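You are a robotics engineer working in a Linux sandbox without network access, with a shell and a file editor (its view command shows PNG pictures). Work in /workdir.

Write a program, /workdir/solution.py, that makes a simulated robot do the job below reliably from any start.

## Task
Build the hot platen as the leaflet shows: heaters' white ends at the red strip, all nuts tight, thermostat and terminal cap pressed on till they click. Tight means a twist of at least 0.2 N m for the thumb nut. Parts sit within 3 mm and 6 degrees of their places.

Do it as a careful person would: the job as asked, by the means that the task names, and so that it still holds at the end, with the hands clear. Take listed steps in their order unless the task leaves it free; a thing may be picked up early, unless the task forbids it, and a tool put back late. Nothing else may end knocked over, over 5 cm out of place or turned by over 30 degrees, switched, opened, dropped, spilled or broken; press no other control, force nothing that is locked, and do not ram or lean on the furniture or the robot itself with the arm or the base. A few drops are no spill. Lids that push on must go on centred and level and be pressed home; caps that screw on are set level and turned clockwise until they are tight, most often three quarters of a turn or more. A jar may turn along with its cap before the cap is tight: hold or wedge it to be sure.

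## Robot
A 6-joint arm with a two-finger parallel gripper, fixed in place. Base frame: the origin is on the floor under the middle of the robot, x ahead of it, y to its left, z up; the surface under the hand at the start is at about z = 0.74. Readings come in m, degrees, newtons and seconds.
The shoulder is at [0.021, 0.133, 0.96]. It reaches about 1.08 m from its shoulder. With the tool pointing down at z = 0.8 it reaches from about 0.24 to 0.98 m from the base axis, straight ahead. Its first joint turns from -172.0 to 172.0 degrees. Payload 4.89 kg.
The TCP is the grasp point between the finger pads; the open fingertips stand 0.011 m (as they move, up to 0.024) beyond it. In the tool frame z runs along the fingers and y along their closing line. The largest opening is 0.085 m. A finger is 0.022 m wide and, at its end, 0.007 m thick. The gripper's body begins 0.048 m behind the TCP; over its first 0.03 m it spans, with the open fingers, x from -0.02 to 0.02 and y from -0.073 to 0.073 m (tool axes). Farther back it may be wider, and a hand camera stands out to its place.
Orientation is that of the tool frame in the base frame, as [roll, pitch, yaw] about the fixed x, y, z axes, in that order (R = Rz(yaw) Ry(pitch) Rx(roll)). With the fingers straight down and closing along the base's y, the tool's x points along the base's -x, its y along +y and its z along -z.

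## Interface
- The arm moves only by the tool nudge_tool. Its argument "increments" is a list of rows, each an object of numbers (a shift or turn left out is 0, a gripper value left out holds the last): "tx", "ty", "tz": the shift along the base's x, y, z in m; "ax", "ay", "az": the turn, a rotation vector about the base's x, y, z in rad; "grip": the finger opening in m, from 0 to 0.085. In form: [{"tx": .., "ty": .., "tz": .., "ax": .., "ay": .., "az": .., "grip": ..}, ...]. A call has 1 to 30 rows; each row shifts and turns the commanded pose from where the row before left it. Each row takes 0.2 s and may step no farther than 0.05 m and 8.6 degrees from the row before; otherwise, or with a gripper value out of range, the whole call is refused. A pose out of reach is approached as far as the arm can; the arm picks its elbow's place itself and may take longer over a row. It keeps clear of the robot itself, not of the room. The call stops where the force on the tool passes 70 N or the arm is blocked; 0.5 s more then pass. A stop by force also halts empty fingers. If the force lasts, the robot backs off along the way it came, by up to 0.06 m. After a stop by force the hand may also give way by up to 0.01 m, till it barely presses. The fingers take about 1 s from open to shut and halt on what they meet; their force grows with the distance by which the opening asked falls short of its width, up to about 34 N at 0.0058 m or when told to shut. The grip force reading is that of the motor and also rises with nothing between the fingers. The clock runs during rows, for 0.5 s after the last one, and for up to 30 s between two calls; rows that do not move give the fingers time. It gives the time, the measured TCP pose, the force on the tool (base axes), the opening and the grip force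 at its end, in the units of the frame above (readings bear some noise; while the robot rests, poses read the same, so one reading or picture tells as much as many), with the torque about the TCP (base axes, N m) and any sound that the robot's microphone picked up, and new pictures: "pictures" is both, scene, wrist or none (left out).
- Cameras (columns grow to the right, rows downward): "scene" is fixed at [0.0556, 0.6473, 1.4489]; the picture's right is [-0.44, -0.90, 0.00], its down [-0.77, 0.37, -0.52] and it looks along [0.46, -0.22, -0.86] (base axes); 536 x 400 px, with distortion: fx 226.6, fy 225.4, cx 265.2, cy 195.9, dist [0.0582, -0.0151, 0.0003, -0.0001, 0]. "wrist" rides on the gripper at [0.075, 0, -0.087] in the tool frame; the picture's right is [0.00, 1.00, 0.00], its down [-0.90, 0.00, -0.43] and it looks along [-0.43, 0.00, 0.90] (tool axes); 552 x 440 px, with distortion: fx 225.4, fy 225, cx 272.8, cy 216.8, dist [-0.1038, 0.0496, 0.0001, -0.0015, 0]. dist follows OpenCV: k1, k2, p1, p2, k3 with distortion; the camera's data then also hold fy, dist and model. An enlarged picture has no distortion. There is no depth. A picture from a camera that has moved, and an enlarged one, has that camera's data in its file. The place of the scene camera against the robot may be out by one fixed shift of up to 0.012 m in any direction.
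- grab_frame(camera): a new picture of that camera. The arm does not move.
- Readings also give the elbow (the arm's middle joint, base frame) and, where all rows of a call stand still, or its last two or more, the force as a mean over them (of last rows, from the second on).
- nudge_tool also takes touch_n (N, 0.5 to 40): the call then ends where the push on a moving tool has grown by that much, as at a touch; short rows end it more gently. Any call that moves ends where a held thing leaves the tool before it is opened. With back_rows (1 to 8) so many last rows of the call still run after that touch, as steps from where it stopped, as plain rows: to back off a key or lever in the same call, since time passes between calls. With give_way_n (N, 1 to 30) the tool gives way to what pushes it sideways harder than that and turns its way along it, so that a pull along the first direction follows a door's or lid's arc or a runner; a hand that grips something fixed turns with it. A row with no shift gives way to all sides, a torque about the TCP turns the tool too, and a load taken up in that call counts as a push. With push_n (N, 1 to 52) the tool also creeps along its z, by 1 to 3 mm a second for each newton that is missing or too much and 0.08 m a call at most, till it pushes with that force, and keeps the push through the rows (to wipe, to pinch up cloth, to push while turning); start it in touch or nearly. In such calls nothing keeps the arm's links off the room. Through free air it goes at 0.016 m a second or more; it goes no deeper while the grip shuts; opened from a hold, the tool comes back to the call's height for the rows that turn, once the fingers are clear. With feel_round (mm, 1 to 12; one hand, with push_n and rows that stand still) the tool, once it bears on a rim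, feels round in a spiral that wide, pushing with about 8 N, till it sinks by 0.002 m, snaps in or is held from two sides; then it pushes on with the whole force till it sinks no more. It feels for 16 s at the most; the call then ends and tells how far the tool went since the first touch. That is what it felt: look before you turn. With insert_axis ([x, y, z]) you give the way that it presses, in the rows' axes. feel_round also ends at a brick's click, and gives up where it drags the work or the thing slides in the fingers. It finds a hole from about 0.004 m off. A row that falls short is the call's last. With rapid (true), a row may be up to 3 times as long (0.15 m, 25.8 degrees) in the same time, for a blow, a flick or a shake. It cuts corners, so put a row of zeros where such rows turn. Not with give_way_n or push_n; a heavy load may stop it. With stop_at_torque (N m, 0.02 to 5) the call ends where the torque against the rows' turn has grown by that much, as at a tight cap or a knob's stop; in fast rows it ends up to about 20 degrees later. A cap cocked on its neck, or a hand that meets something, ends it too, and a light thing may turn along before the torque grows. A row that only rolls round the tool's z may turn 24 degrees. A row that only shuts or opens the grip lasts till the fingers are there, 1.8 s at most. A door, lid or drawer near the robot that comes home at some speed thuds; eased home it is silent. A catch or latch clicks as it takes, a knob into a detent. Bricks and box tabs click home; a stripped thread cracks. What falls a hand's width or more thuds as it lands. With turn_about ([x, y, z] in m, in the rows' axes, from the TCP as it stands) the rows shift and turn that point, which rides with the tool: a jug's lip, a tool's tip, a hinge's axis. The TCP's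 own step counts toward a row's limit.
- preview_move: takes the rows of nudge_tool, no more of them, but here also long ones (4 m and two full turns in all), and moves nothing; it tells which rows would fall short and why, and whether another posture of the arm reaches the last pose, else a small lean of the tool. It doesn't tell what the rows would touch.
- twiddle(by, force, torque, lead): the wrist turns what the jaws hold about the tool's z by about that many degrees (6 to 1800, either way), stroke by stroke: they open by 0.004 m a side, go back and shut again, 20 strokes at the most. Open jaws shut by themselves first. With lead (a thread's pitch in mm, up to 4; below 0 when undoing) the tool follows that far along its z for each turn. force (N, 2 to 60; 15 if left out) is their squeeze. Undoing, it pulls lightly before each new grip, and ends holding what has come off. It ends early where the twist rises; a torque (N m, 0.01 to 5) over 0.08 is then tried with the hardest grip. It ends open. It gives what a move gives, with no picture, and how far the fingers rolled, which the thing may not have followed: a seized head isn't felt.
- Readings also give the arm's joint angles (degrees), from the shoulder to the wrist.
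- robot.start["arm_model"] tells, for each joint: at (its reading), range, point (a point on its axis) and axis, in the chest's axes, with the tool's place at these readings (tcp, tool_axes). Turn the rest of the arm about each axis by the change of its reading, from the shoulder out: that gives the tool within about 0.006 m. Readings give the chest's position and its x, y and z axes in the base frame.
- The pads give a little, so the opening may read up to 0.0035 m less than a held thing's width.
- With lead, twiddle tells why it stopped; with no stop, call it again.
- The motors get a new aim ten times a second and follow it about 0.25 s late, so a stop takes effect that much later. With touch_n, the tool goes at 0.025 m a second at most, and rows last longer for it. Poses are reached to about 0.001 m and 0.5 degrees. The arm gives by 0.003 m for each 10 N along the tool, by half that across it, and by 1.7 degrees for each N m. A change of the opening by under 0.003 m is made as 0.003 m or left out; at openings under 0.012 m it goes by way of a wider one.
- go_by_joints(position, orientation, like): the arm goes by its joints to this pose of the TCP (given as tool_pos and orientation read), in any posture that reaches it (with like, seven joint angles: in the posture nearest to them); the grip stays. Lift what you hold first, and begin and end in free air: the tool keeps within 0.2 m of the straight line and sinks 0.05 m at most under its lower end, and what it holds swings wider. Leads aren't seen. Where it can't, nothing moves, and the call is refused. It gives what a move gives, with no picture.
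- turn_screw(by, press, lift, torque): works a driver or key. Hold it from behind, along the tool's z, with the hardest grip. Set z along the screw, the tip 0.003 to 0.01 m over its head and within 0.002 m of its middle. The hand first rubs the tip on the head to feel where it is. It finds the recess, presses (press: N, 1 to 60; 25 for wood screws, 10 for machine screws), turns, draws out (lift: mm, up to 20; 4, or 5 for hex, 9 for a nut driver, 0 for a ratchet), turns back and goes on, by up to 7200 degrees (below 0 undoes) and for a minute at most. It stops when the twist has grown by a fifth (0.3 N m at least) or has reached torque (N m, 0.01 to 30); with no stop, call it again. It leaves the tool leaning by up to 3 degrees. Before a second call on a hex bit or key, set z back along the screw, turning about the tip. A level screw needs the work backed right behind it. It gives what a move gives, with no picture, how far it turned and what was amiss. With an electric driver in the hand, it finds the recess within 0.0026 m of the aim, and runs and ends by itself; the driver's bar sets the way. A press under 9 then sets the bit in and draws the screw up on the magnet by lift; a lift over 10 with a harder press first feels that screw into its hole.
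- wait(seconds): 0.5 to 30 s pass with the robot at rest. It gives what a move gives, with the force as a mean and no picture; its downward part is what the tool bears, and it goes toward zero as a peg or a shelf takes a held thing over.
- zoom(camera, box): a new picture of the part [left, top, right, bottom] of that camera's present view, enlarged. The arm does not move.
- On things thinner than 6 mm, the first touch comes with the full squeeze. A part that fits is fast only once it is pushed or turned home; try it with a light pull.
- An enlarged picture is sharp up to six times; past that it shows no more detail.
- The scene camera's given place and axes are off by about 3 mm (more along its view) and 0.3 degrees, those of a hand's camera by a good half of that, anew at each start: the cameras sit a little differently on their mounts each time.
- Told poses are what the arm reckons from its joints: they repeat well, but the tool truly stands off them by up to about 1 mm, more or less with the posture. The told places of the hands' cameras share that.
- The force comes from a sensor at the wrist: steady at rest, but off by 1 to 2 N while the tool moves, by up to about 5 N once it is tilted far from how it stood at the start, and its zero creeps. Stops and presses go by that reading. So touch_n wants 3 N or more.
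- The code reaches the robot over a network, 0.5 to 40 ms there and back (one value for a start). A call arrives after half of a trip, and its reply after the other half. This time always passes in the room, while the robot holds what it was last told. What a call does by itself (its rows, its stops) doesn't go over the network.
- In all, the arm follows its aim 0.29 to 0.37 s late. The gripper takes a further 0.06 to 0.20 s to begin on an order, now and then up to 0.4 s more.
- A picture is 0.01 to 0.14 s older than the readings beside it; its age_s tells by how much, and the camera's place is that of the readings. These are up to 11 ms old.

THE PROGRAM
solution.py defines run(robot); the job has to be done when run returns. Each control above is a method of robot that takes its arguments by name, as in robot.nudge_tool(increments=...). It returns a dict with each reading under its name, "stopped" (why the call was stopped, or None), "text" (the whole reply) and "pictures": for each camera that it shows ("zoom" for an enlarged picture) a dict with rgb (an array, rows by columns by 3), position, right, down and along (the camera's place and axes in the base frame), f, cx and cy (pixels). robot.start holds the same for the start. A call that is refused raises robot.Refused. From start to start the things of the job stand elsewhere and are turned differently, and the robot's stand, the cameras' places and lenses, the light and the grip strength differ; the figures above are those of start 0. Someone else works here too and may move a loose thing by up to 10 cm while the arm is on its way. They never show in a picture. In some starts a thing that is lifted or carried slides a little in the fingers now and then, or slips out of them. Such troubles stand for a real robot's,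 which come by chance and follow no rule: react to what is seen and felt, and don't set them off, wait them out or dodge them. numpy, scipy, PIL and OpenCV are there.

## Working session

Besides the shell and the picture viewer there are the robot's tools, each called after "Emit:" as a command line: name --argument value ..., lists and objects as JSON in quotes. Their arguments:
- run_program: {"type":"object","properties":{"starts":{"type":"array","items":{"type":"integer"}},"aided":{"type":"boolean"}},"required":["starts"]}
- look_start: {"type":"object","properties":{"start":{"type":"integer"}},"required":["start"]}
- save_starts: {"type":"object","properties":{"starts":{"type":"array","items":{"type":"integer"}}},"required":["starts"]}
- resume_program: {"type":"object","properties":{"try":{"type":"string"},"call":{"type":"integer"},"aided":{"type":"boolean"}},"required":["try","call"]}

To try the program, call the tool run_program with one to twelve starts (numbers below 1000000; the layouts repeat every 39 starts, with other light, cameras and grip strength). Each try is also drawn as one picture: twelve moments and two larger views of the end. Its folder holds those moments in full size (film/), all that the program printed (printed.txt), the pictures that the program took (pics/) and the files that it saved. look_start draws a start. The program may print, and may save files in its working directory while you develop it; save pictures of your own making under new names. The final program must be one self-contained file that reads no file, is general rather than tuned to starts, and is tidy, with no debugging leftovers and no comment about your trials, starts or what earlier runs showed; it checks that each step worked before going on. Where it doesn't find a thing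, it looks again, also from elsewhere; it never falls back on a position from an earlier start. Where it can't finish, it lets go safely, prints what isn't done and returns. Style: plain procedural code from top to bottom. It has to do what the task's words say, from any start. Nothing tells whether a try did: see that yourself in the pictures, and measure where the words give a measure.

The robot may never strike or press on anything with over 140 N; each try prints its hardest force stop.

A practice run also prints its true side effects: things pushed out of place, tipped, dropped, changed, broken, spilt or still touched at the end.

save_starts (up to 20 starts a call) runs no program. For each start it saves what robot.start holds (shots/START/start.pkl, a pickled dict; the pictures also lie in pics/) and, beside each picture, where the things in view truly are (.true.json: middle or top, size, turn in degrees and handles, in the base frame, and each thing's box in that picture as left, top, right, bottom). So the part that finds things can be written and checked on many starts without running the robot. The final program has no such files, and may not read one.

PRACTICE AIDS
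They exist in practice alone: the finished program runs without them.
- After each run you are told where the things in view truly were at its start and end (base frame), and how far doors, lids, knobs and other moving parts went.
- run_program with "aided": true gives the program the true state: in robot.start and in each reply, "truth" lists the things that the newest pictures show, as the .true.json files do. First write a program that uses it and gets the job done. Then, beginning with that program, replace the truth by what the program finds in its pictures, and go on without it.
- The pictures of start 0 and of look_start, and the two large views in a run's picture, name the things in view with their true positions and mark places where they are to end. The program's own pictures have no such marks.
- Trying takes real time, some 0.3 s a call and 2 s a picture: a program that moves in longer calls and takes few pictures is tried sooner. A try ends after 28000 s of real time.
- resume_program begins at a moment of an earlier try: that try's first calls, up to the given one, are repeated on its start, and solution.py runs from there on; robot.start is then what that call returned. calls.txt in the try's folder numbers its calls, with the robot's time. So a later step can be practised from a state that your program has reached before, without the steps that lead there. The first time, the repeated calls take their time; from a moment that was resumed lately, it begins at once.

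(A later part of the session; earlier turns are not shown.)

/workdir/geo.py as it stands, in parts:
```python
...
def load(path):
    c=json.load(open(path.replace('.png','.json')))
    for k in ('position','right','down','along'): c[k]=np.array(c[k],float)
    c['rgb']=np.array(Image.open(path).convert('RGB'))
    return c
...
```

```bash
cd /workdir && cat src/i_*.py; cat dev.py; cat lg.sh; cat ed.py; cat pm.py
```

```text
# ---------------------------------------------------------------- handling a part

def holding(kind):
    return -4 * MM < STATE["opening"] - width_of(kind) < 2.5 * MM


def let_go(kind):
    set_grip(width_of(kind) + 6 * MM)
    STATE["load"] = np.zeros((0, 3))
    rise(0.045)


def refit(kind, place, slack):
    """Looks at a resting part and fits it again, free to shift by about slack mm and to turn on what it rests on."""
    upward = np.abs(place[2, :3])
    freedom = np.r_[0.4 + slack * np.sqrt(np.maximum(1 - upward ** 2, 0)), 0.4 + slack * upward]
    freedom[2] += kind == "heater"
    view = look(carry(place, points_of(kind)), 0.012)
    return max((fit([view], SHAPES[kind], place, freedom, reaches) for reaches in ((1.5, 1, 0.7), (4, 2.5, 1.5, 0.7))),
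               key=lambda result: result[1])


def take(kind, place, tool):
    """Grips a part and lifts it. Returns its pose in the tool frame, or None."""
    if travel(drawn_in(shifted(tool, 0.035 * UP)), grip=width_of(kind) + 7 * MM):
        STATE["failed"].append(tool)
        return None
    now, score = refit(kind, place, 3)
    if score < 0.3:
        return None
    tool = now @ inverse(place) @ tool
    move(drawn_in(shifted(tool, 0.022 * UP)), tool, step=0.005, touch_n=7)
    if np.linalg.norm(difference(tool, STATE["tool"])[:3]) < 3 * MM:
        set_grip(0)
        if holding(kind):
            held = as_gripped(kind, inverse(STATE["tool"]) @ now)
            STATE["load"] = carry(held, points_of(kind))
            rise(0.03)
            return held
    STATE["failed"].append(tool)
    let_go(kind)
    return None


def measure_held(kind, held):
    """Fits a part where it is in the fingers, since it may have slid or turned between the pads."""
    view = look(carry(STATE["tool"] @ held, points_of(kind)), 0.01)
    guess = view["tool"] @ held
    freedom = (1.5, 1, 1 if kind == "heater" else 0.5, 0.7, 0.7, 0 if kind in ROUND else 2)
    place, score = fit([view], SHAPES[kind], guess, freedom, (3, 2, 1, 0.7, 0.5))
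    freedom = (4, 4, 4, 5, 5, 8) if kind == "cover" else (5, 1, 4, 1, 7, 1)
    for shift, turn in ((0, 0), (-4, 0), (-8, 0), (0, -8), (0, 8), (0, -20), (0, 20)):
        sway = pose(shift * MM * view["tool"][2, :3], spin("y", turn))
        pad = pose([0, 0, 0.015])
        slid, fitness = fit([view], SHAPES[kind], view["tool"] @ pad @ sway @ inverse(pad) @ held, freedom,
                            (7, 4, 2.5, 1.5, 0.7, 0.5))
        if fitness - 0.12 > score:
            place, score = slid, fitness - 0.12
        if score > 0.7:
            break
    held = inverse(view["tool"]) @ place
    STATE["load"] = carry(held, points_of(kind))
    return held


def set_down(kind, tool):
    """Lowers what the hand holds till it rests, and lets go."""
    travel(drawn_in(shifted(tool, 0.025 * UP)))
    move(shifted(tool, -MM * UP), step=0.004, touch_n=5)
    let_go(kind)


def aim_at(kind, seat):
    """A seat's pose, corrected by a close look at the stud or terminal that the part goes on to."""
    target = seat_pose(seat)
    if kind not in PEGS:
        return target
    view = look(carry(target, PEGS[kind]["points"]), 0.01)
    place, score = fit([view], [PEGS[kind]], target, (1, 1, 0, 0, 0, 0), (1.5, 1, 0.7, 0.5))
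    return place if score > 0.45 else target


def line_up(kind, held, seat):
    """Brings a held part just over its seat. Returns the part's pose in the hand and the tool's goal, or None."""
    over = (ENTRIES[kind][0] + 28) * MM * UP
    for _ in range(3):
        ground = ground_round(STATE["base"][:3, 3])
        goal = plan_release(kind, held, STATE["tool"], [seat_pose(seat)], ground)[2]
        if goal is None or travel(drawn_in(shifted(goal, over))) or not holding(kind):
            return held, None
        held = measure_held(kind, held)
        if kind != "cover" and not track_base():
            if not recover_base():
                return held, None
            continue
        better = plan_release(kind, held, goal, [aim_at(kind, seat)], ground_round(STATE["base"][:3, 3]))[2]
        if better is not None and np.abs(difference(goal, better) / ([0.008] * 3 + [0.07] * 3)).max() < 1:
            near = shifted(better, over - 0.024 * UP)
            move(near, step=0.012)
            settle(near, carry(held, cuboid((-72, 72) if kind in ("bar", "block", "cover") else (0,), (0,), (0,))))
            return held, better
    return held, None


def lower(kind, goal):
    """Lowers a part from just over its seat, feeling for the way where it catches. Tells whether it found it."""
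    entry, found = np.array(ENTRIES[kind]) * MM
    bottom = shifted(STATE["aim"], (goal[2, 3] - MM - STATE["tool"][2, 3]) * UP)
    if not move(shifted(STATE["aim"], -min(8 * MM, entry) * UP), step=0.0015, touch_n=4):
        move(bottom, step=0.003, touch_n=6)
    pushes = (5, {}), (8, {"feel_round": 3}), (8, {}), (8, {"feel_round": 4}), (18, {})
    for newtons, options in pushes[:1 if kind == "heater" else None]:
        if STATE["tool"][2, 3] - goal[2, 3] > found and holding(kind):
            push(newtons, **options)
    return STATE["tool"][2, 3] - goal[2, 3] < found and holding(kind)


def press_home():
    STATE["clicked"] = False
    for newtons in (22, 36, 50):
        if not STATE["clicked"]:
            push(newtons)


def put(kind, held, seat):
    """Puts a held part in a seat and lets go. Returns None, or the part's pose in the hand if it is still there."""
    for _ in range(3):
        held, goal = line_up(kind, held, seat)
        if goal is None:
            break
        if lower(kind, goal):
            if kind in CLICKING:
                press_home()
            let_go(kind)
            return None
        rise(0.02)
    return held


def shove(kind, place, ground):
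    """Tips a long part over if it stands on its edge, draws it in if it is far, else slides it out lengthways."""
    middle = carry(place, patch_middle(kind))
    along = towards(heading(place[:3, 0]))
    across = np.cross(UP, along)
    low = lowest(kind, place)
    if tilt_of(place) > LYING[0]:
        strokes = [(side * across, 0.022, low + width_of(kind) - 0.005) for side in (1, -1)]
    elif radius_of(middle) > 0.9:
        strokes = [(-np.sign(across @ towards(bearing_of(middle))) * across, 0.06, low + 0.003)]
    else:
        sides = sorted((1, -1), key=lambda side: side * along @ (STATE["base"][:3, 3] - middle))
        strokes = [(side * along, 0.06, low + 0.004) for side in sides]
    plans = [plan_shove(kind, place, ground, *stroke) for stroke in strokes]
    _, first, last = plans[np.argmin([plan[0] + 30 * number for number, plan in enumerate(plans)])]
    if first is None or travel(drawn_in(shifted(first, 0.035 * UP)), grip=0):
        return
    if not move(first, step=0.005, touch_n=7):
        move(last, step=0.005, touch_n=6)
        move(changed(STATE["aim"], 0.08 * difference(last, first)))
    rise(0.04)


# ---------------------------------------------------------------- finishing and checking a part in its seat

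def offset_in_seat(kind, seat, above=0.0):
    """Looks at a seat. Returns where the part is in the seat's frame, or None if no part shows there."""
    target = seat_pose(seat)
    guess = shifted(target, above * UP)
    for again in (False, True):
        if again:
            stand_over(target[:3, 3], 0.23, 0.04)
            track_base()
        view = look(carry(guess, points_of(kind)), 0.012)
        freedom = (3, 1, 1, 0, 1, 1) if kind == "heater" else (0.7, 0.7, 3, 1.5, 1.5, 0.7)
        place, score = max((fit([view], SHAPES[kind], guess, freedom, reaches)
                            for reaches in ((1.5, 1, 0.7), (4, 2.5, 1.5, 0.7))), key=lambda result: result[1])
        if score > 0.3:
            return inverse(target) @ place
    return None


def upright_over(kind, seat, offset, height):
    """A tool pose with the fingertips that high over the foot of a round part in its seat."""
    spot = carry(seat_pose(seat) @ offset, [0, 0, height]) + finger_reach(width_of(kind)) * UP
    tools = [with_last_joint(spot, -UP, joint) for joint in range(-90, 91, 15)]
    ground = ground_round(spot)
    return min(tools, key=lambda tool: crowding(tool, STATE["hands"][kind], ground)
               + abs(last_joint(tool) - last_joint(STATE["tool"])) / 200)


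def press_on_top(kind, seat, offset):
    tool = upright_over(kind, seat, offset, points_of(kind)[:, 2].max())
    travel(shifted(tool, 0.02 * UP), grip=0)
    move(shifted(tool, 0.005 * UP), step=0.01)
    move(shifted(tool, -0.004 * UP), step=0.002, touch_n=5)
    press_home()
    rise(0.045)
    set_grip(width_of(kind) + 6 * MM)


def tighten(seat, offset):
    """Turns a nut down its stud. Tells whether the twist rose to the torque."""
    tool = upright_over("nut", seat, offset, 0.005)
    travel(shifted(tool, 0.02 * UP), grip=width_of("nut") + 8 * MM)
    settle(shifted(tool, 0.02 * UP), np.zeros((1, 3)))
    move(shifted(STATE["aim"], -0.02 * UP), step=0.004, touch_n=7)
    stopped = "" if STATE["tool"][2, 3] - tool[2, 3] < 4 * MM else "blocked"
    for _ in range(3):
        stopped = stopped or call("twiddle", by=1800, force=20, torque=NUT_TORQUE, lead=1.0)
    rise(0.045)
    return "rose to the torque" in stopped


def finish(kind, seat):
    """Presses or tightens a part that has been put in its seat, and checks how it sits. Tells whether it is done."""
    fast = kind != "nut" and (kind not in CLICKING or STATE["clicked"])
    for turn in range(5):
        if kind != "cover":
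            track_base()
        offset = offset_in_seat(kind, seat, 0.0 if fast else 0.003)
        if offset is None or np.abs(offset[:2, 3]).max() > (5 if kind == "cover" else 2.6) * MM or tilt_of(offset) > 5:
            return False
        if offset[2, 3] < 2 * MM and (fast or kind in CLICKING and turn):
            return True
        if kind == "nut" and offset[2, 3] < 0.009:
            fast = tighten(seat, offset)
        elif kind in CLICKING and turn < 2:
            press_on_top(kind, seat, offset)
            fast = STATE["clicked"]
        else:
            return False
    return False


# ---------------------------------------------------------------- the job

def add_part(kind):
    """Finds a loose part and brings it to a seat, or at least a step nearer. Returns the seat that it filled."""
    place, tops = STATE["found"]
    seats = free_seats(kind)
    targets = [seat_pose(seat) for seat in seats]
    STATE["clicked"] = False
    for seat, target in zip(seats, targets):
        if np.linalg.norm(place[:3, 3] - target[:3, 3]) < 0.009 and kind in ROUND and finish(kind, seat):
            return seat
    STATE["leads"].insert(0, carry(place, patch_middle(kind)))
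    ground = ground_round(tops[0]["middle"], clutter(tops, kind, place))
    if kind in LONG and tilt_of(place) > LYING[0]:
        return shove(kind, place, ground)

    platen = ground_round(STATE["base"][:3, 3])
    cost, tool = plan_grasp(kind, place, ground, targets, platen)
    rests = []
    if cost > 14:
        rests = resting_places(kind, place)
        table = ground_round(rests[0][:3, 3])
        detour, other = plan_grasp(kind, place, ground, rests, table)
        cost, tool, rests = (detour, other, rests) if detour + 8 < cost else (cost, tool, [])
    if kind in LONG and (cost > 50 or len(STATE["failed"]) % 4 == 3):
        STATE["failed"].clear()
        return shove(kind, place, ground)
    if tool is None:
        return None
    held = take(kind, place, tool)
    if held is None:
        return None

    if rests and holding(kind):
        held = measure_held(kind, held)
        goal = plan_release(kind, held, tool, rests, table)[2]
        if goal is not None:
            STATE["leads"][0] = carry(goal @ held, patch_middle(kind))
            return set_down(kind, goal)
    elif holding(kind):
        seat = seats[plan_release(kind, held, tool, targets, platen)[1] or 0]
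        held = put(kind, held, seat)
        if held is None:
            STATE["leads"][0] = seat_pose(seat)[:3, 3]
            return seat if finish(kind, seat) else None
    if holding(kind):
        STATE["failed"].append(tool)
        return set_down(kind, place @ inverse(held))
    STATE["leads"][0] = STATE["tool"][:3, 3] * [1, 1, 0] + TABLE * UP
    return let_go(kind)


def assemble():
    """Works through the leaflet's steps, and stops at the first that can't be done."""
    move(shifted(STATE["aim"], (TABLE + 0.21 - STATE["aim"][2, 3]) * UP))
    survey((0.6, 0.92), -8)
    if not find_base():
        return
    for kind in SEATS:
        STATE["leads"] = [middle for middle, _ in sightings(STATE["survey"], kind)]
        setbacks = 0
        while free_seats(kind):
            STATE["found"] = search(kind)
            if STATE["found"] is None or setbacks > 10:
                return
            seat = add_part(kind)
            if seat:
                STATE["placed"].append((kind, seat))
                STATE["failed"].clear()
                STATE["leads"] = [lead for lead in STATE["leads"] if not over_platen(lead)]
                setbacks = 0
            else:
                setbacks += 1
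                if kind == "cover":
                    recover_base()


def run(robot):
    start = robot.start
    STATE.clear()
    STATE.update(robot=robot, lens=start["pictures"]["wrist"], mount_error=np.zeros(6), load=np.zeros((0, 3)),
                 shoulder=np.add(start["chest position"], start["arm_model"]["point"][0]), clicked=False,
                 hands={kind: hand_points(width_of(kind) + 6 * MM) for kind in SEATS}, placed=[], failed=[])
    take_in(start)
    STATE.update(aim=STATE["tool"], mount=inverse(STATE["tool"]) @ told_pose(STATE["lens"]),
                 bearings=table_bearings(start["pictures"]["scene"]))
    assemble()
    rise(max(TABLE + 0.21 - STATE["aim"][2, 3], 0))
    missing = [f"{kind} ({len(free_seats(kind))})" for kind in SEATS if free_seats(kind)]
    print("Not done: " + ", ".join(missing) if missing else "The platen is built.")


# ---- development logging (never part of the final program)
import functools, time as _time, pickle as _pickle
np.set_printoptions(suppress=True, linewidth=250, precision=2)
_LOG = open("log.txt", "w", buffering=1)
_D = {"clock": 0, "pics": 0, "calls": 0, "depth": 0, "truth": None}
def _show(P):
    return str(np.round(np.r_[(P[:3, 3]) * 1e3, Rotation.from_matrix(P[:3, :3]).as_euler('xyz', degrees=True)], 1)).replace('  ', ' ').replace('  ', ' ')
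def _fmt(x):
    if isinstance(x, np.ndarray):
        return _show(x) if x.shape == (4, 4) else str(np.round(x * 1e3).astype(int)) if x.size <= 3 else '~'
    if isinstance(x, (tuple, list)): return '(' + ','.join(map(_fmt, x[:6])) + ')'
    if isinstance(x, dict): return '{}'
    if isinstance(x, (float, np.floating)): return '%.3g' % x
    return str(x)[:70]
def _log(*a): print('%6.0f c%d p%d ' % (_D["clock"], _D["calls"], _D["pics"]) + ' ' * _D["depth"] + ' '.join(map(str, a)), file=_LOG)
def _wrap(name, args=True, enter=False):
    fn = globals()[name]
    @functools.wraps(fn)
    def inner(*a, **k):
        if enter: _log('>', name, ' '.join(map(_fmt, a)))
        _D["depth"] += 1; t = _time.process_time()
        try: r = fn(*a, **k)
        finally: _D["depth"] -= 1
        t = _time.process_time() - t
        _log(name, ' '.join(map(_fmt, a)) if args and not enter else '', '->', _fmt(r), '[%.0fs cpu]' % t if t > 4 else '')
        return r
    globals()[name] = inner
for _n in ("table_bearings", "calibrate", "recover_base", "refit", "offset_in_seat", "tighten", "press_on_top", "resting_places", "plan_grasp", "take", "lower", "finish", "set_down", "shove", "sightings"): _wrap(_n, _n in ("sightings", "offset_in_seat"))
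for _n in ("inspect", "survey", "add_part"): _wrap(_n, enter=True)
_fit = fit
def fit(*a, **k):
    r = _fit(*a, **k); _D.setdefault("fits", []).append(r[1]); return r
def _scored(name, what):
    fn = globals()[name]
    def inner(*a, **k):
        _D["fits"] = []; b = STATE.get("base"); r = fn(*a, **k)
        _log(name, what(a, r, b), np.round(_D["fits"], 2)); return r
    globals()[name] = inner
_scored("track_base", lambda a, r, b: _show(inverse(b) @ STATE["base"]))
_scored("measure_held", lambda a, r, b: _show(r) + ' d' + _show(inverse(a[1]) @ r))
_scored("aim_at", lambda a, r, b: _show(inverse(seat_pose(a[1])) @ r))
_scored("offset_in_seat", lambda a, r, b: '')
_scored("calibrate", lambda a, r, b: _show(STATE["base"]) + str(STATE["mount_error"] * 1e3))
_look = look
def look(*a):
    t = STATE["tool"]; v = _look(*a); d = difference(t, v["tool"])
    if np.abs(d[:3]).max() > 0.0004 or np.abs(d[3:]).max() > 0.003: _log('   drift', d[:3] * 1e3, np.degrees(d[3:]))
    return v
_identify = identify
def identify(views, *a):
    r = _identify(views, *a)
    if len(views) > 1: _log('identify', _fmt(r))
    return r
_NAMES = {'cartridge heater': 'heater', 'heat sensor': 'sensor', 'copper clamp bar': 'bar', 'insulating block': 'block', 'platen cover': 'cover', 'white spacer': 'spacer', 'safety thermostat': 'thermostat', 'terminal cap': 'cap', 'thumb nut': 'nut'}
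_MID = dict(heater=0, sensor=14.5, bar=5, block=6, cover=27.5, spacer=7, thermostat=9, cap=9, nut=7.5)
_CASES = []
def _truth(kind, place):
    if place is None or kind not in _MID: return None
    c = carry(place, [0, 0, _MID[kind] * MM]); T = [t for t in _D["truth"] or [] if _NAMES.get(t["name"]) == kind]
    t = min(T, key=lambda t: np.linalg.norm(c - t["centre"]), default=None)
    if t and np.linalg.norm(c - t["centre"]) < 0.04:
        _log('    vs truth', np.round((c - t["centre"]) * 1e3, 1), 'tilt', t.get("tilt"), '%.1f' % tilt_of(place)); return t
def _case(name, place_of):
    fn = globals()[name]
    def inner(*a, **k):
        before = dict(tool=STATE["tool"], base=STATE.get("base"), p0=_D["pics"]); r = fn(*a, **k)
        place = place_of(a, r)
        _CASES.append(dict(name=name, args=a, result=r if name != "inspect" else r and r[0], pic=_D["pics"], truth=_truth(a[0], place), mount=STATE["mount"], mount_error=STATE["mount_error"], opening=STATE["opening"], tint=STATE["table_tint"], placed=list(STATE["placed"]), base_after=STATE.get("base"), **before))
        _pickle.dump(_CASES, open("cases.pkl", "wb")); return r
    globals()[name] = inner
_case("inspect", lambda a, r: r and r[0]); _case("refit", lambda a, r: r[0]); _case("measure_held", lambda a, r: STATE["tool"] @ r)
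_case("offset_in_seat", lambda a, r: None if r is None else seat_pose(a[1]) @ r); _case("aim_at", lambda a, r: None)
_lower = lower
def lower(kind, goal):
    _D["goal"] = goal; _log('start', _show(inverse(pose(goal[:3, 3])) @ STATE["tool"]))
    return _lower(kind, goal)
class _Robot:
    def __init__(s, r): s._r = r
    def __getattr__(s, n):
        f = getattr(s._r, n)
        if n in ("start", "Refused"): return f
        def g(**k):
            r = f(**k); _D["calls"] += 1; _D["clock"] = r.get("clock", _D["clock"]); _D["pics"] += bool(r.get("pictures"))
            if n == "zoom": _D["truth"] = r.get("truth")
            if n != "zoom" and (r["stopped"] or r.get("heard") or n != "nudge_tool" or "push_n" in k or max(map(abs, r["force"])) > 6):
                g0 = _D.get("goal", np.eye(4))[:3, 3]
                _log('  .', n, {a: b for a, b in k.items() if a not in ("increments", "insert_axis")}, np.round((r["tool_pos"] - g0) * 1e3, 1), 'F', r["force"], r.get("mean force", ''), r["gripper_width"], r.get("heard") or '', r.get("fingers rolled", ''), (r["stopped"] or '')[:75])
            return r
        return g
_run = run
def run(robot):
    try: _run(_Robot(robot))
    finally: _log('END', STATE.get("placed") and len(STATE["placed"]))
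#!/bin/bash
# condensed log
grep -v 'drift\|identify\|> inspect\|sightings\|add_part  ->\|offset_in_seat  \[\|inspect  ->\|take  -> \[\|lower  -> True\|finish  -> True' /workdir/runs/$1*/log.txt | sed 's/stopped in row [0-9]*: //; s/the force on the tool changed by as much as was asked.*/TOUCH/; s/it sank and bears again.*/SANK/; s/nudge_tool //; s/  */ /g; s/ c[0-9]* p/ p/' | cut -c1-${2:-150}
def sub(path,old,new,count=1):
    path='/workdir/'+path if not path.startswith('/') else path
    s=open(path).read()
    assert old in s,(path,old)
    open(path,'w').write(s.replace(old,new,count))
def redef(path,name,new):
    """replace top-level function `name` by text `new`"""
    import re
    path='/workdir/'+path
    s=open(path).read()
    m=re.search(r'^def %s\(.*?(?=^\S|\Z)'%name,s,re.S|re.M) 
    start=s.index('def %s('%name) if s.startswith('def %s('%name) else s.index('\ndef %s('%name)+1
    n=re.search(r'\n\n\n(?=\S)',s[start:])
    end=start+n.start()+1 if n else len(s)
    open(path,'w').write(s[:start]+new.strip('\n')+'\n'+s[end:] if new.strip() else s[:start]+s[end+2:])
import sys,glob,cv2,numpy as np
run=glob.glob('/workdir/runs/%s*'%sys.argv[1])[0]; cols=int(sys.argv[2]); k=float(sys.argv[3])
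fs=sorted(glob.glob(run+'/pics/*zoom*.png'),key=lambda f:int(f.split('/')[-1].split('_')[0]))
ims=[]
for n in sys.argv[4:]:
    im=cv2.imread(fs[int(n)-1]); im=cv2.resize(im,(int(552*k),int(443*k)),interpolation=cv2.INTER_AREA); cv2.putText(im,n,(4,18),0,.6,(0,255,255),2); ims.append(im)
while len(ims)%cols: ims.append(ims[0]*0)
cv2.imwrite('/workdir/pics/m1.png',np.vstack([np.hstack(ims[i:i+cols]) for i in range(0,len(ims),cols)]))
```

```bash
cd /workdir && cat off.py && ls runs && ls runs/017_start1 && ls runs/017_start1/pics | head -5 && ls runs/017_start1/pics | wc -l && grep -n "track_base" runs/017_start1/log.txt | tail -30 | cut -c1-140; nproc; free -g
```

```text
"""offline helpers"""
import json,glob,numpy as np,cv2
from PIL import Image
import sys
exec(''.join(open(f).read() for f in sorted(glob.glob('/workdir/src/[a-e]_*.py'))))
STATE['mount_error']=np.zeros(6)
MOUNT=pose([.075,0,-.087],np.array([[0,1,0],[-.903,0,-.4297],[-.4297,0,.903]]).T)
def mkview(c,opening=.085,balance=True):
    told=pose(c['position'],Rotation.from_matrix(np.stack([c['right'],c['down'],c['along']],1)).as_matrix())
    v=dict(told=told,f=c['f'],centre=np.array([c['cx'],c['cy']]),image=c['rgb'].astype(np.float32),rgb=c['rgb'])
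    tool=told@inverse(MOUNT); m=np.zeros(c['rgb'].shape[:2],np.uint8)
    for p in hand_pieces(opening):
        cv2.fillConvexPoly(m,cv2.convexHull(project(v,carry(tool,p)).astype(np.int32)),1)
    v['clear']=m==0; v['tool']=tool
    return v
def loadview(path,opening=.085):
    c=json.load(open(path.replace('.png','.json'))); c['rgb']=np.array(Image.open(path).convert('RGB'))
    return mkview(c,opening)
def draw(view,items,k=1,mask=False):
    im=cv2.resize(np.clip(view['image'],0,255).astype(np.uint8)[:,:,::-1],None,fx=k,fy=k,interpolation=cv2.INTER_CUBIC).copy()
    if mask:
        cs,_=cv2.findContours(cv2.resize((~view['clear']).astype(np.uint8),None,fx=k,fy=k),cv2.RETR_LIST,cv2.CHAIN_APPROX_NONE); cv2.drawContours(im,cs,-1,(0,255,255),1)
    for shapes,place in items:
        for s in shapes:
            pts,_=outline(view,place,s['points'])
            for u in project(view,carry(place,pts)):
                if np.abs(u).max()<3000: cv2.circle(im,tuple(int(x) for x in ((u+.5)*k-.5)*16),int(16*.8),(255,0,255),-1,cv2.LINE_AA,4)
    return im
def grid(ims,cols,out='/workdir/pics/m1.png',k=1):
    h=max(i.shape[0] for i in ims);w=max(i.shape[1] for i in ims)
    ims=[cv2.copyMakeBorder(i,0,h-i.shape[0],0,w-i.shape[1],cv2.BORDER_CONSTANT) for i in ims]
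    while len(ims)%cols: ims.append(ims[0]*0)
    M=np.vstack([np.hstack(ims[i:i+cols]) for i in range(0,len(ims),cols)])
    if k!=1: M=cv2.resize(M,None,fx=k,fy=k,interpolation=cv2.INTER_AREA)
    cv2.imwrite(out,M)
def show(P): return np.round(np.r_[(P[:3,3]-[0,0,TABLE])*1e3,Rotation.from_matrix(P[:3,:3]).as_euler('xyz',degrees=True)],2)
import pickle
NAMES={'cartridge heater':'heater','heat sensor':'sensor','copper clamp bar':'bar','insulating block':'block','platen cover':'cover','white spacer':'spacer','safety thermostat':'thermostat','terminal cap':'cap','thumb nut':'nut','heater plate':'base','heater stand':'tray','sensor stand':'holder'}
def survey_data(s,run='014'):
    D=pickle.load(open(f'/workdir/runs/{run}_start{s}/data.pkl','rb')); T={}
    for d in D:
        for t in d['truth'] or []:
            if t['name'] in NAMES: T[(NAMES[t['name']],)+tuple(np.round(t['centre'][:2],2))]=t
    U=[]
    for k,t in T.items():
        if not any(n==k[0] and np.linalg.norm(np.array(u['centre'])-t['centre'])<.01 for n,u in U): U.append((k[0],t))
    return D,U
002_start1
003_start1
004_start1
005_start1
006_start1
007_start0
007_start2
007_start4
010_start1
011_start1
012_start1
013_start1
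014_start0
014_start10
014_start14
014_start3
014_start4
014_start45
014_start50
014_start56
014_start58
014_start88
014_start91
014_start96
015_start1
015_start2
016_start2
017_start0
017_start1
017_start2
calls.txt
cases.pkl
film
film.png
log.txt
pics
printed.txt
solution.py
000_scene.json
000_scene.png
000_wrist.json
000_wrist.png
004_zoom.json
408
269:   417 c261 p88  track_base [ 0.1 -0.4 0. 0. -0. 0.1] [0.69 0.71 0.72]
273:   426 c268 p89   track_base [-0.1 -0. 0. 0. -0. 0. ] [0.65 0.65 0.65]
294:   445 c281 p95  track_base [ 0.6 -0.5 0. 0. -0. -0. ] [0.83 0.82 0.83]
298:   448 c284 p97  track_base [-0.7 -0.1 0. 0. -0. -0. ] [0.73 0.73 0.73]
302:   451 c287 p99  track_base [ 0.6 0.1 0. 0. -0. 0. ] [0.78 0.79 0.79]
315:   491 c310 p100   track_base [-1.1 2.5 0. 0. -0. 0.1] [0.38 0.77 0.77]
335:   507 c323 p106  track_base [ 0.1 0.1 0. 0. -0. -0. ] [0.87 0.87 0.87]
339:   514 c329 p107   track_base [ 0. 0.1 0. 0. -0. 0. ] [0.8  0.79 0.79]
360:   540 c343 p113  track_base [-0.2 0. -0. 0. -0. -0.2] [0.56 0.56 0.57]
369:   580 c362 p114   track_base [-2. -1.3 0. 0. -0. 0.1] [0.37 0.64 0.64]
388:   595 c375 p120  track_base [ 0.1 0.7 0. 0. -0. 0.3] [0.5 0.5 0.5]
395:   628 c388 p121   track_base [-1.9 -1. 0. 0. -0. -0.7] [0.36 0.52 0.52]
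445:   697 c427 p133  track_base [-0.2 -0.3 0. 0. -0. -0. ] [0.39 0.39 0.39]
449:   710 c436 p134   track_base [-0. 2. -0. 0. -0. -0.4] [0.43 0.43 0.43]
468:   729 c449 p140  track_base [0. 0. 0. 0. 0. 0.] [0.14 0.21 0.22]
469:   731 c451 p141   track_base [0. 0. 0. 0. 0. 0.] [0.08 0.18 0.25]
487:   761 c469 p147  track_base [0. 0. 0. 0. 0. 0.] [0.21 0.22 0.22]
488:   763 c471 p148   track_base [0. 0. 0. 0. 0. 0.] [0.11 0.24 0.24]
505:   792 c489 p154  track_base [0. 0. 0. 0. 0. 0.] [0.18 0.21 0.21]
506:   794 c491 p155   track_base [0. 0. 0. 0. 0. 0.] [0.07 0.19 0.23]
536:   846 c520 p164  track_base [0. 0. 0. 0. 0. 0.] [0.2  0.22 0.22]
537:   848 c522 p165   track_base [0. 0. 0. 0. 0. 0.] [0.08 0.2  0.23]
554:   878 c540 p171  track_base [0. 0. 0. 0. 0. 0.] [0.2  0.25 0.25]
555:   880 c542 p172   track_base [0. 0. 0. 0. 0. 0.] [0.13 0.24 0.22]
572:   909 c560 p178  track_base [0. 0. 0. 0. 0. 0.] [0.18 0.21 0.22]
573:   911 c562 p179   track_base [0. 0. 0. 0. 0. 0.] [0.09 0.19 0.23]
602:   963 c591 p188  track_base [0. 0. 0. 0. 0. 0.] [0.17 0.22 0.23]
603:   965 c593 p189   track_base [0. 0. 0. 0. 0. 0.] [0.1  0.2  0.23]
620:   994 c611 p195  track_base [0. 0. 0. 0. 0. 0.] [0.21 0.23 0.23]
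621:   996 c613 p196   track_base [0. 0. 0. 0. 0. 0.] [0.12 0.24 0.24]
2
               total        used        free      shared  buff/cache   available
Mem:               3           0           3           0           0           3
Swap:              0           0           0
```

View /workdir/start0/pics/000_scene.png

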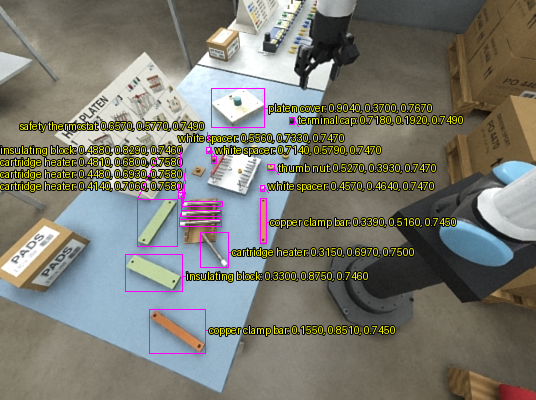

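```bash
cd /workdir && python pm.py 017_start1 3 0.8 120 133 134 140 141 142 && sed -n 440,472p runs/017_start1/log.txt | cut -c1-160
```

```text
   688 c421 p131   refit  -> ([377. 869.3 740.4 -0. 0.3 175.3],1) 
   688 c421 p131       vs truth [-0.   0.3  0.4] tilt 0 0.3
   693 c424 p131  take  -> [ -5.8 -0. 28.2 180. 10.1 0. ] 
   697 c426 p132  measure_held [ -5.9 -0.4 28.1 180. 10.2 0.1] d[-0. 0.4 0.2 -0. -0.1 -0.1] [0.9 0.9]
   697 c426 p132      vs truth [-1.1  0.1  0.1] tilt 0 0.1
   697 c427 p133  track_base [-0.2 -0.3 0. 0. -0. -0. ] [0.39 0.39 0.39]
   697 c427 p133  aim_at [0. 0. 0. 0. 0. 0.] []
   703 c431 p133  start [ -0.2 -0.1 44.2 179.8 10.5 134.4]
   708 c433 p133  lower  -> True 
   710 c436 p134   track_base [-0. 2. -0. 0. -0. -0.4] [0.43 0.43 0.43]
   710 c437 p135   offset_in_seat block (0,52,38.8,0) 0 -> [-0.2 -1.6 0.2 0.6 -0.1 0.2] 
   710 c437 p135   offset_in_seat  [0.84 0.84]
   710 c437 p135       vs truth [-0.5  0.2  0.4] tilt 0 0.7
   710 c437 p135  finish  -> True 
   710 c437 p135 add_part  -> (0,52,38.8,0) 
   710 c437 p135 > inspect block [385 680 752]
   713 c439 p136  sightings ({}) block -> (([387 682 752],40)) 
   716 c441 p137  identify ([387.2 683. 740. -0. -0.3 41.4],0.99)
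   716 c441 p137  identify ([387.2 683.1 740. 0. -0.3 41.4],0.993)
   716 c441 p137 inspect  -> ([387.2 683.1 740. 0. 0. 41.4],({},{})) 
   716 c441 p137     vs truth [0.2 0.1 0. ] tilt 0 0.0
   716 c441 p137 > add_part block
   716 c441 p137  plan_grasp  -> (4.49,[ 405.2 698.9 766.1 -180.  0. -138.6]) 
   720 c443 p138   refit  -> ([387.2 682.4 740.4 0. -0.2 41.4],1) 
   720 c443 p138       vs truth [ 0.2 -0.6  0.4] tilt 0 0.2
   725 c446 p138  take  -> [ 23.8 0. 26.5 180. 0.2 180. ] 
   729 c448 p139  measure_held [ 23.9 -0.2 26.4 -179.8 0.2 -179.8] d[-0.1 -0.2 0.2 0.2 0. -0.2] [0.92 0.92]
   729 c448 p139      vs truth [-0.   0.1  0.4] tilt 0 0.2
   729 c449 p140  track_base [0. 0. 0. 0. 0. 0.] [0.14 0.21 0.22]
   731 c451 p141   track_base [0. 0. 0. 0. 0. 0.] [0.08 0.18 0.25]
   733 c453 p142  recover_base  -> False 
   739 c455 p142     . nudge_tool {'touch_n': 5} [-223.2  233.8  -39.1] F [-0.2, -1.2, 0.3]  0.0381   stopped in row 7: the force on the tool changed by as much
   742 c457 p142  set_down  -> None 
```

View /workdir/pics/m1.png

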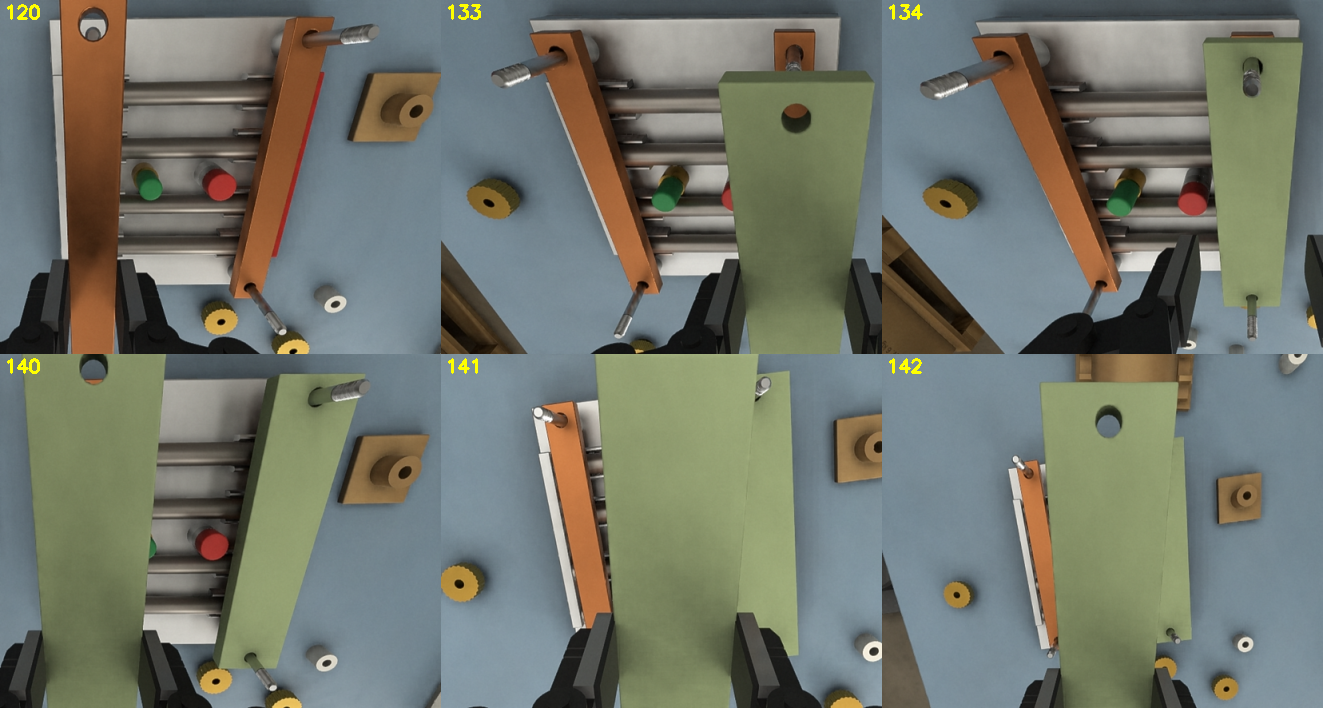

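```bash
cd /workdir && for r in 017_start0 017_start1 017_start2; do echo == $r; grep -n "start \[\|  \. nudge\|lower\|> add_part" runs/$r/log.txt | sed 's/stopped in row [0-9]*: //; s/the force on the tool changed by as much as was asked.*/TOUCH/; s/the force on the tool changed.*/TOUCH/; s/it sank and bears again.*/SANK/; s/nudge_tool //; s/  */ /g; s/^[0-9]*: //; s/ c[0-9]* p[0-9]*//' | awk '/add_part/{k=$4; next} /start/{buf=k" "$0; n=0; next} /lower/{ if(n>0) print buf"\n   "$0; buf=""; next} {if(buf!=""){buf=buf"\n   "$0; n++}}' | cut -c1-140; done | head -120
```

```text
== 017_start0
thermostat 249 start [ 0.3 -0.1 11.4 -180. -0.1 -149.7]
   251 . {'touch_n': 6} [-0.1 -0.1 1.7] F [-0.5, 0.9, 1.0] 0.0156 TOUCH
   251 lower -> True 
bar 311 start [ 0.2 -0. 54.2 -179.9 0.1 135.3]
   317 . {'touch_n': 6} [ 0.1 -0.3 0.4] F [0.2, 0.0, -2.1] 0.0179 TOUCH
   317 lower -> True 
block 400 start [ 0.7 0.5 44. 179.8 0. -45.4]
   404 . {'touch_n': 6} [ 0.4 -0. 26.7] F [-0.1, 0.3, 0.2] 0.0384 TOUCH
   405 . {'push_n': 5} [ 0.4 -0. 26.7] F [-0.9, -0.1, 4.5] [-0.55, 0.02, 3.25] 0.0384 
   410 . {'push_n': 8, 'feel_round': 3} [-0. -0. 0.7] F [0.5, 0.9, 1.3] [-1.2, -0.14, 2.86] 0.0384 SANK
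   410 lower -> True 
spacer 559 start [ 0.4 -0.1 31.4 180. -0.6 -150.2]
   562 . {'touch_n': 6} [ 0.4 -0.3 14.6] F [-0.7, 0.2, 0.2] 0.0156 TOUCH
   564 . {'push_n': 5} [ 0.5 -0.1 8.4] F [0.1, 0.1, -0.3] [-0.28, 0.22, -0.34] 0.0156 
   581 . {'push_n': 8, 'feel_round': 3} [ 2. 4.8 -0.4] F [-7.7, 1.2, 7.6] [0.25, -0.79, 7.56] 0.0147 
   582 . {} [ 2.1 4.7 -0.4] F [-7.0, -1.2, 3.9] 0.0147 
   583 . {} [ 2.1 4.6 -0.4] F [-6.6, -0.5, 1.8] 0.0147 
   583 lower -> True 
nut 638 start [ -0.5 0.1 15.6 -179.8 0.1 -137.2]
   641 . {'touch_n': 6} [-0.6 -0.1 6.1] F [-0.7, 0.3, 0.1] 0.0253 TOUCH
   641 lower -> True 
nut 837 start [ -0.2 0.1 14.9 -179.9 0.2 -152.2]
   839 . {'touch_n': 4} [-0.3 0.1 6.1] F [0.5, 0.8, -0.5] 0.0244 TOUCH
   839 lower -> True 
nut 1038 start [ 0.3 -0.1 15.1 179.8 -0.3 -152.5]
   1041 . {'touch_n': 6} [ 0. -0.4 6.2] F [-0.8, 0.3, -0.1] 0.0253 TOUCH
   1041 lower -> True 
nut 1240 start [ 0.1 0.1 14.9 179.9 -0.1 -137.3]
   1242 . {'touch_n': 4} [-0.2 -0.1 6.1] F [-1.5, 0.9, -0.3] 0.0248 TOUCH
   1242 lower -> True 
== 017_start1
thermostat 456 start [ 0.1 -0.1 10.3 179.8 -0.7 -165.2]
   457 . {'touch_n': 4} [-0.3 0. 6.5] F [-0.5, -1.2, 0.4] 0.0161 TOUCH
   459 . {'push_n': 5} [-0.3 0.1 6.5] F [-1.6, -1.7, 5.2] [-1.38, -1.7, 4.83] 0.0161 
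   478 . {'push_n': 8, 'feel_round': 3} [-0. 2.5 2.7] F [-6.0, -6.3, 7.8] [0.49, -1.77, 8.08] 0.0161 
   481 lower -> True 
bar 548 start [ -0.3 -0.5 54.2 -179.9 -0.1 135.1]
   552 . {'touch_n': 6} [ 0. -0.5 36.4] F [0.4, -0.8, -1.7] 0.018 TOUCH
   553 . {'push_n': 5} [ 0.1 -0.3 36.5] F [-1.2, -1.0, 4.3] [-0.73, -1.2, 3.02] 0.018 
   574 . {'push_n': 8, 'feel_round': 3} [-2.3 0.3 -1. ] F [3.1, -6.7, 7.0] [1.14, -0.91, 4.91] 0.018 
   575 . {} [-2.3 0.7 -1. ] F [3.9, -6.4, 1.7] 0.018 
   576 . {} [-2.3 0.7 -1. ] F [4.3, -6.2, 1.7] 0.018 
   578 lower -> True 
bar 597 start [ -0.1 0.2 54.5 -179.9 -0.2 135.4]
   600 . {'touch_n': 6} [ 0.1 0.1 36. ] F [0.3, -0.9, -2.4] 0.018 TOUCH
   602 . {'push_n': 5} [ 0.1 0.2 34.4] F [-1.4, -1.0, 2.9] [-0.92, -0.86, 1.32] 0.018 
   624 . {'push_n': 8, 'feel_round': 3} [-2.7 0.7 -1.5] F [3.5, -8.2, 6.7] [0.55, -1.91, 4.73] 0.018 
   625 lower -> True 
== 017_start2
```

```bash
cd /workdir && ./lg.sh 017_start2 130 | head -90; grep -h "identify" runs/017_start[01]/log.txt | sed 's/.*,//; s/)//' | sort -n | awk '{printf "%s ", $1}' | cut -c1-700
```

```text
 0 p0 table_bearings -> [-1858 92457] 
 1 p0 > survey (0.6,0.92) -8
 35 p14 survey -> None 
 58 p20 calibrate -> True 
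 58 p20 calibrate [530. 487.1 739.1 -0. -0. -45.2][ 0.05 -2.19 3.08 -5.48 -0.55 2.41] [0.79]
 67 p22 vs truth [ 0.3 -0.6 -1.8] tilt 36 4.1
 67 p22 > add_part heater
 67 p22 plan_grasp -> (3.88,[ 345.4 747.4 775.6 -180. 0. -165.3]) 
 73 p23 refit -> ([344.6 747.3 755.4 -0. 4. 15. ],0.68) 
 73 p23 vs truth [-0.4 -0.7 -1.6] tilt 36 4.0
 81 p24 measure_held [ -0.5 -0.6 21.6 179.9 -7.9 -179.6] d[ 0.3 -0.6 -0.8 -0. 3.9 -0.4] [0.61 0.79 0.65 0.72 0.48 0.79 0.53 0.58]
 81 p24 vs truth [-0.6 -0.7 -2.4] tilt 32 3.7
 81 p25 track_base [ 0.2 -0.3 0. 0. -0. -0. ] [0.85 0.85 0.85]
 81 p25 aim_at [0. 0. 0. 0. 0. 0.] []
 89 p25 start [ 0.6 0.1 13.9 -180. 7.9 -135. ]
 95 p26 track_base [-0.2 0.1 -0. -0. -0. -0. ] [0.88 0.88 0.88]
 95 p27 offset_in_seat heater (-46.8,0,22.2,90) 0 -> [-0.3 1.6 -0. 0. 0. 0. ] 
 95 p27 vs truth [-0.5 -1. -0.7] tilt 42 0.0
 102 p29 vs truth [-0.2 -0.7 -0.3] tilt 12 0.1
 102 p29 > add_part heater
 102 p29 plan_grasp -> (2.53,[ 415.8 680.3 778.1 -180. 0. -137.3]) 
 106 p30 refit -> ([415.8 680.4 757. -0. 0.1 42.8],0.635) 
 106 p30 vs truth [-0.2 -0.6 -1. ] tilt 12 0.1
 114 p31 measure_held [ 0.6 -0.5 20.2 180. 0.3 -179.7] d[-0.8 -0.5 0.5 -0. -0.4 -0.3] [0.83 0.71]
 114 p31 vs truth [-0.5 -1.4 -1.4] tilt 12 0.5
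 114 p32 track_base [0.4 0.1 0. 0. 0. 0.1] [0.82 0.82 0.81]
 114 p32 aim_at [0. 0. 0. 0. 0. 0.] []
 122 p32 start [ 0.4 0.4 14.3 -179.7 0. -134.9]
 128 p33 track_base [-0.3 -0.1 0. 0. 0. -0. ] [0.79 0.79 0.79]
 128 p34 offset_in_seat heater (46.8,0,22.2,90) 0 -> [ 0.6 0.3 -0.4 0. -0. -0.2] 
 128 p34 vs truth [-1.9 0.4 -1. ] tilt 18 0.0
 135 p36 vs truth [ 0.6 -1. -0.3] tilt 12 0.1
 135 p36 > add_part heater
 135 p36 plan_grasp -> (4.51,[ 440.6 654. 778. -180. 0. -137.4]) 
 140 p37 refit -> ([440.5 654.2 756.8 0. -0. 42.8],0.614) 
 140 p37 vs truth [ 0.5 -0.8 -1.2] tilt 12 0.0
 147 p38 measure_held [ -0.1 -0.5 20.6 -180. 0.4 -179.7] d[ 0. -0.5 0.2 0. -0.3 -0.3] [0.76 0.79]
 147 p38 vs truth [-0.1 -0.6 -1.8] tilt 13 0.2
 147 p39 track_base [ 0.1 -0.4 0. 0. -0. -0. ] [0.85 0.85 0.85]
 147 p39 aim_at [0. 0. 0. 0. 0. 0.] []
 152 p39 start [ -0. -0.1 13.4 -179.8 -0.4 -134.7]
 158 p40 track_base [ 0.1 0.1 0. 0. -0. -0. ] [0.86 0.86 0.86]
 158 p41 offset_in_seat heater (-17.6,0,22.2,90) 0 -> [ 0.1 0.2 -0.6 0. 0.6 0.2] 
 158 p41 vs truth [ 0.4 -0.8 -1.3] tilt 18 0.6
 167 p44 > add_part heater
 167 p44 plan_grasp -> (inf,None) 
 170 p45 resting_places -> ([157.7 705.5 746.2 0. 0. 160.8],[157.7 705.5 746.2 0. 0. -19.2]) 
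 170 p45 plan_grasp -> (inf,None) 
 170 p45 shove -> None 
 174 p47 > add_part heater
 174 p47 plan_grasp -> (inf,None) 
 176 p48 resting_places -> ([159.9 704.7 746.2 0. 0. 160.8],[159.9 704.7 746.2 0. 0. -19.2]) 
 176 p48 plan_grasp -> (inf,None) 
 176 p48 shove -> None 
 180 p50 > add_part heater
 180 p50 plan_grasp -> (inf,None) 
 183 p51 resting_places -> ([157.7 706.1 746.2 0. 0. 160.8],[157.7 706.1 746.2 0. 0. -19.2]) 
 183 p51 plan_grasp -> (inf,None) 
 183 p51 shove -> None 
 187 p53 > add_part heater
 187 p53 plan_grasp -> (inf,None) 
 189 p54 resting_places -> ([157.6 705.3 746.2 0. 0. 160.8],[157.6 705.3 746.2 0. 0. -19.2]) 
 189 p54 plan_grasp -> (inf,None) 
 189 p54 shove -> None 
 193 p56 > add_part heater
 193 p56 plan_grasp -> (inf,None) 
 196 p57 resting_places -> ([159. 705.1 746.2 0. 0. 160.9],[159. 705.1 746.2 0. 0. -19.1]) 
 196 p57 plan_grasp -> (inf,None) 
 196 p57 shove -> None 
 202 p60 > add_part heater
 202 p60 plan_grasp -> (inf,None) 
 204 p61 resting_places -> ([ 77.7 733.1 746.2 0. 0. 167.6],[ 77.7 733.1 746.2 0. 0. -12.4]) 
 204 p61 plan_grasp -> (inf,None) 
 204 p61 shove -> None 
 210 p64 > add_part heater
 210 p64 plan_grasp -> (inf,None) 
 212 p65 resting_places -> ([151.3 719.2 746.2 0. 0. 169.4],[151.3 719.2 746.2 0. 0. -10.6]) 
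 212 p65 plan_grasp -> (inf,None) 
 212 p65 shove -> None 
 217 p67 > add_part heater
 217 p67 plan_grasp -> (inf,None) 
 219 p68 resting_places -> ([153.8 719.6 746.2 0. 0. 169.6],[153.8 719.6 746.2 0. 0. -10.4]) 
 219 p68 plan_grasp -> (inf,None) 
 219 p68 shove -> None 
 223 p70 > add_part heater
 223 p70 plan_grasp -> (inf,None) 
 225 p71 resting_places -> ([154. 718.1 746.2 0. 0. 169.6],[154. 718.1 746.2 0. 0. -10.4]) 
 225 p71 plan_grasp -> (inf,None) 
 225 p71 shove -> None 
 230 p73 > add_part heater
0.71 0.712 0.716 0.716 0.728 0.743 0.744 0.763 0.768 0.768 0.776 0.81 0.827 0.84 0.847 0.856 0.863 0.866 0.87 0.873 0.875 0.879 0.882 0.885 0.887 0.897 0.911 0.911 0.919 0.922 0.925 0.925 0.925 0.926 0.928 0.929 0.93 0.93 0.931 0.931 0.931 0.934 0.936 0.938 0.939 0.94 0.94 0.94 0.941 0.941 0.943 0.944 0.945 0.945 0.946 0.947 0.95 0.95 0.951 0.952 0.957 0.957 0.96 0.961 0.963 0.963 0.964 0.965 0.972 0.978 0.979 0.979 0.982 0.982 0.982 0.984 0.986 0.989 0.99 0.99 0.99 0.99 0.992 0.993 0.997 0.997 0.997 1 1 1 1 1 1 1 1 1 1 1 1 1 1 1 1.01 1.02 1.03 1.04 1.05 1.07 1.07 1.07 1.07 1.07 1.08 1.08 1.09 1.09 
```

```bash
cd /workdir && ./lg.sh 017_start2 150 | tail -12; python - <<'E'
import json,glob
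for f in glob.glob('shots/2/pics/*scene*.true.json')+glob.glob('shots/2/*.true.json'):
    for t in json.load(open(f)) if isinstance(json.load(open(f)),list) else json.load(open(f))['things']:
        if 'heater' in t['name']: print(t['name'],t['centre'],t.get('turn'))
E
python pm.py 017_start2 3 0.8 18 21 34 41 72 73
```

```text
 232 p74 resting_places -> ([153.7 720.1 746.2 0. 0. 169.6],[153.7 720.1 746.2 0. 0. -10.4]) 
 232 p74 plan_grasp -> (177,[ 215.5 1013.7 768.2 -172. -45. 43.8]) 
 232 p74 shove -> None 
 246 p80 vs truth [ 0.2 -1.5 0.1] tilt 8 0.0
 246 p80 > add_part heater
 246 p80 plan_grasp -> (inf,None) 
 249 p81 resting_places -> ([628.2 653.5 746.2 0. 0. 143.4],[628.2 653.5 746.2 0. 0. -36.6]) 
 249 p81 plan_grasp -> (inf,None) 
 260 p81 . {'touch_n': 6} [-82.3 32.8 -13.2] F [-0.4, 0.3, 0.1] 0.0 TOUCH
 263 p81 shove -> None 
 268 p83 vs truth [-0.6 -0.9 -1.3] tilt 0 0.2
 270 p83 END 3
cartridge heater [0.345, 0.748, 0.757] None
cartridge heater [0.414, 0.683, 0.758] None
cartridge heater [0.439, 0.657, 0.758] None
cartridge heater [0.478, 0.565, 0.746] None
```

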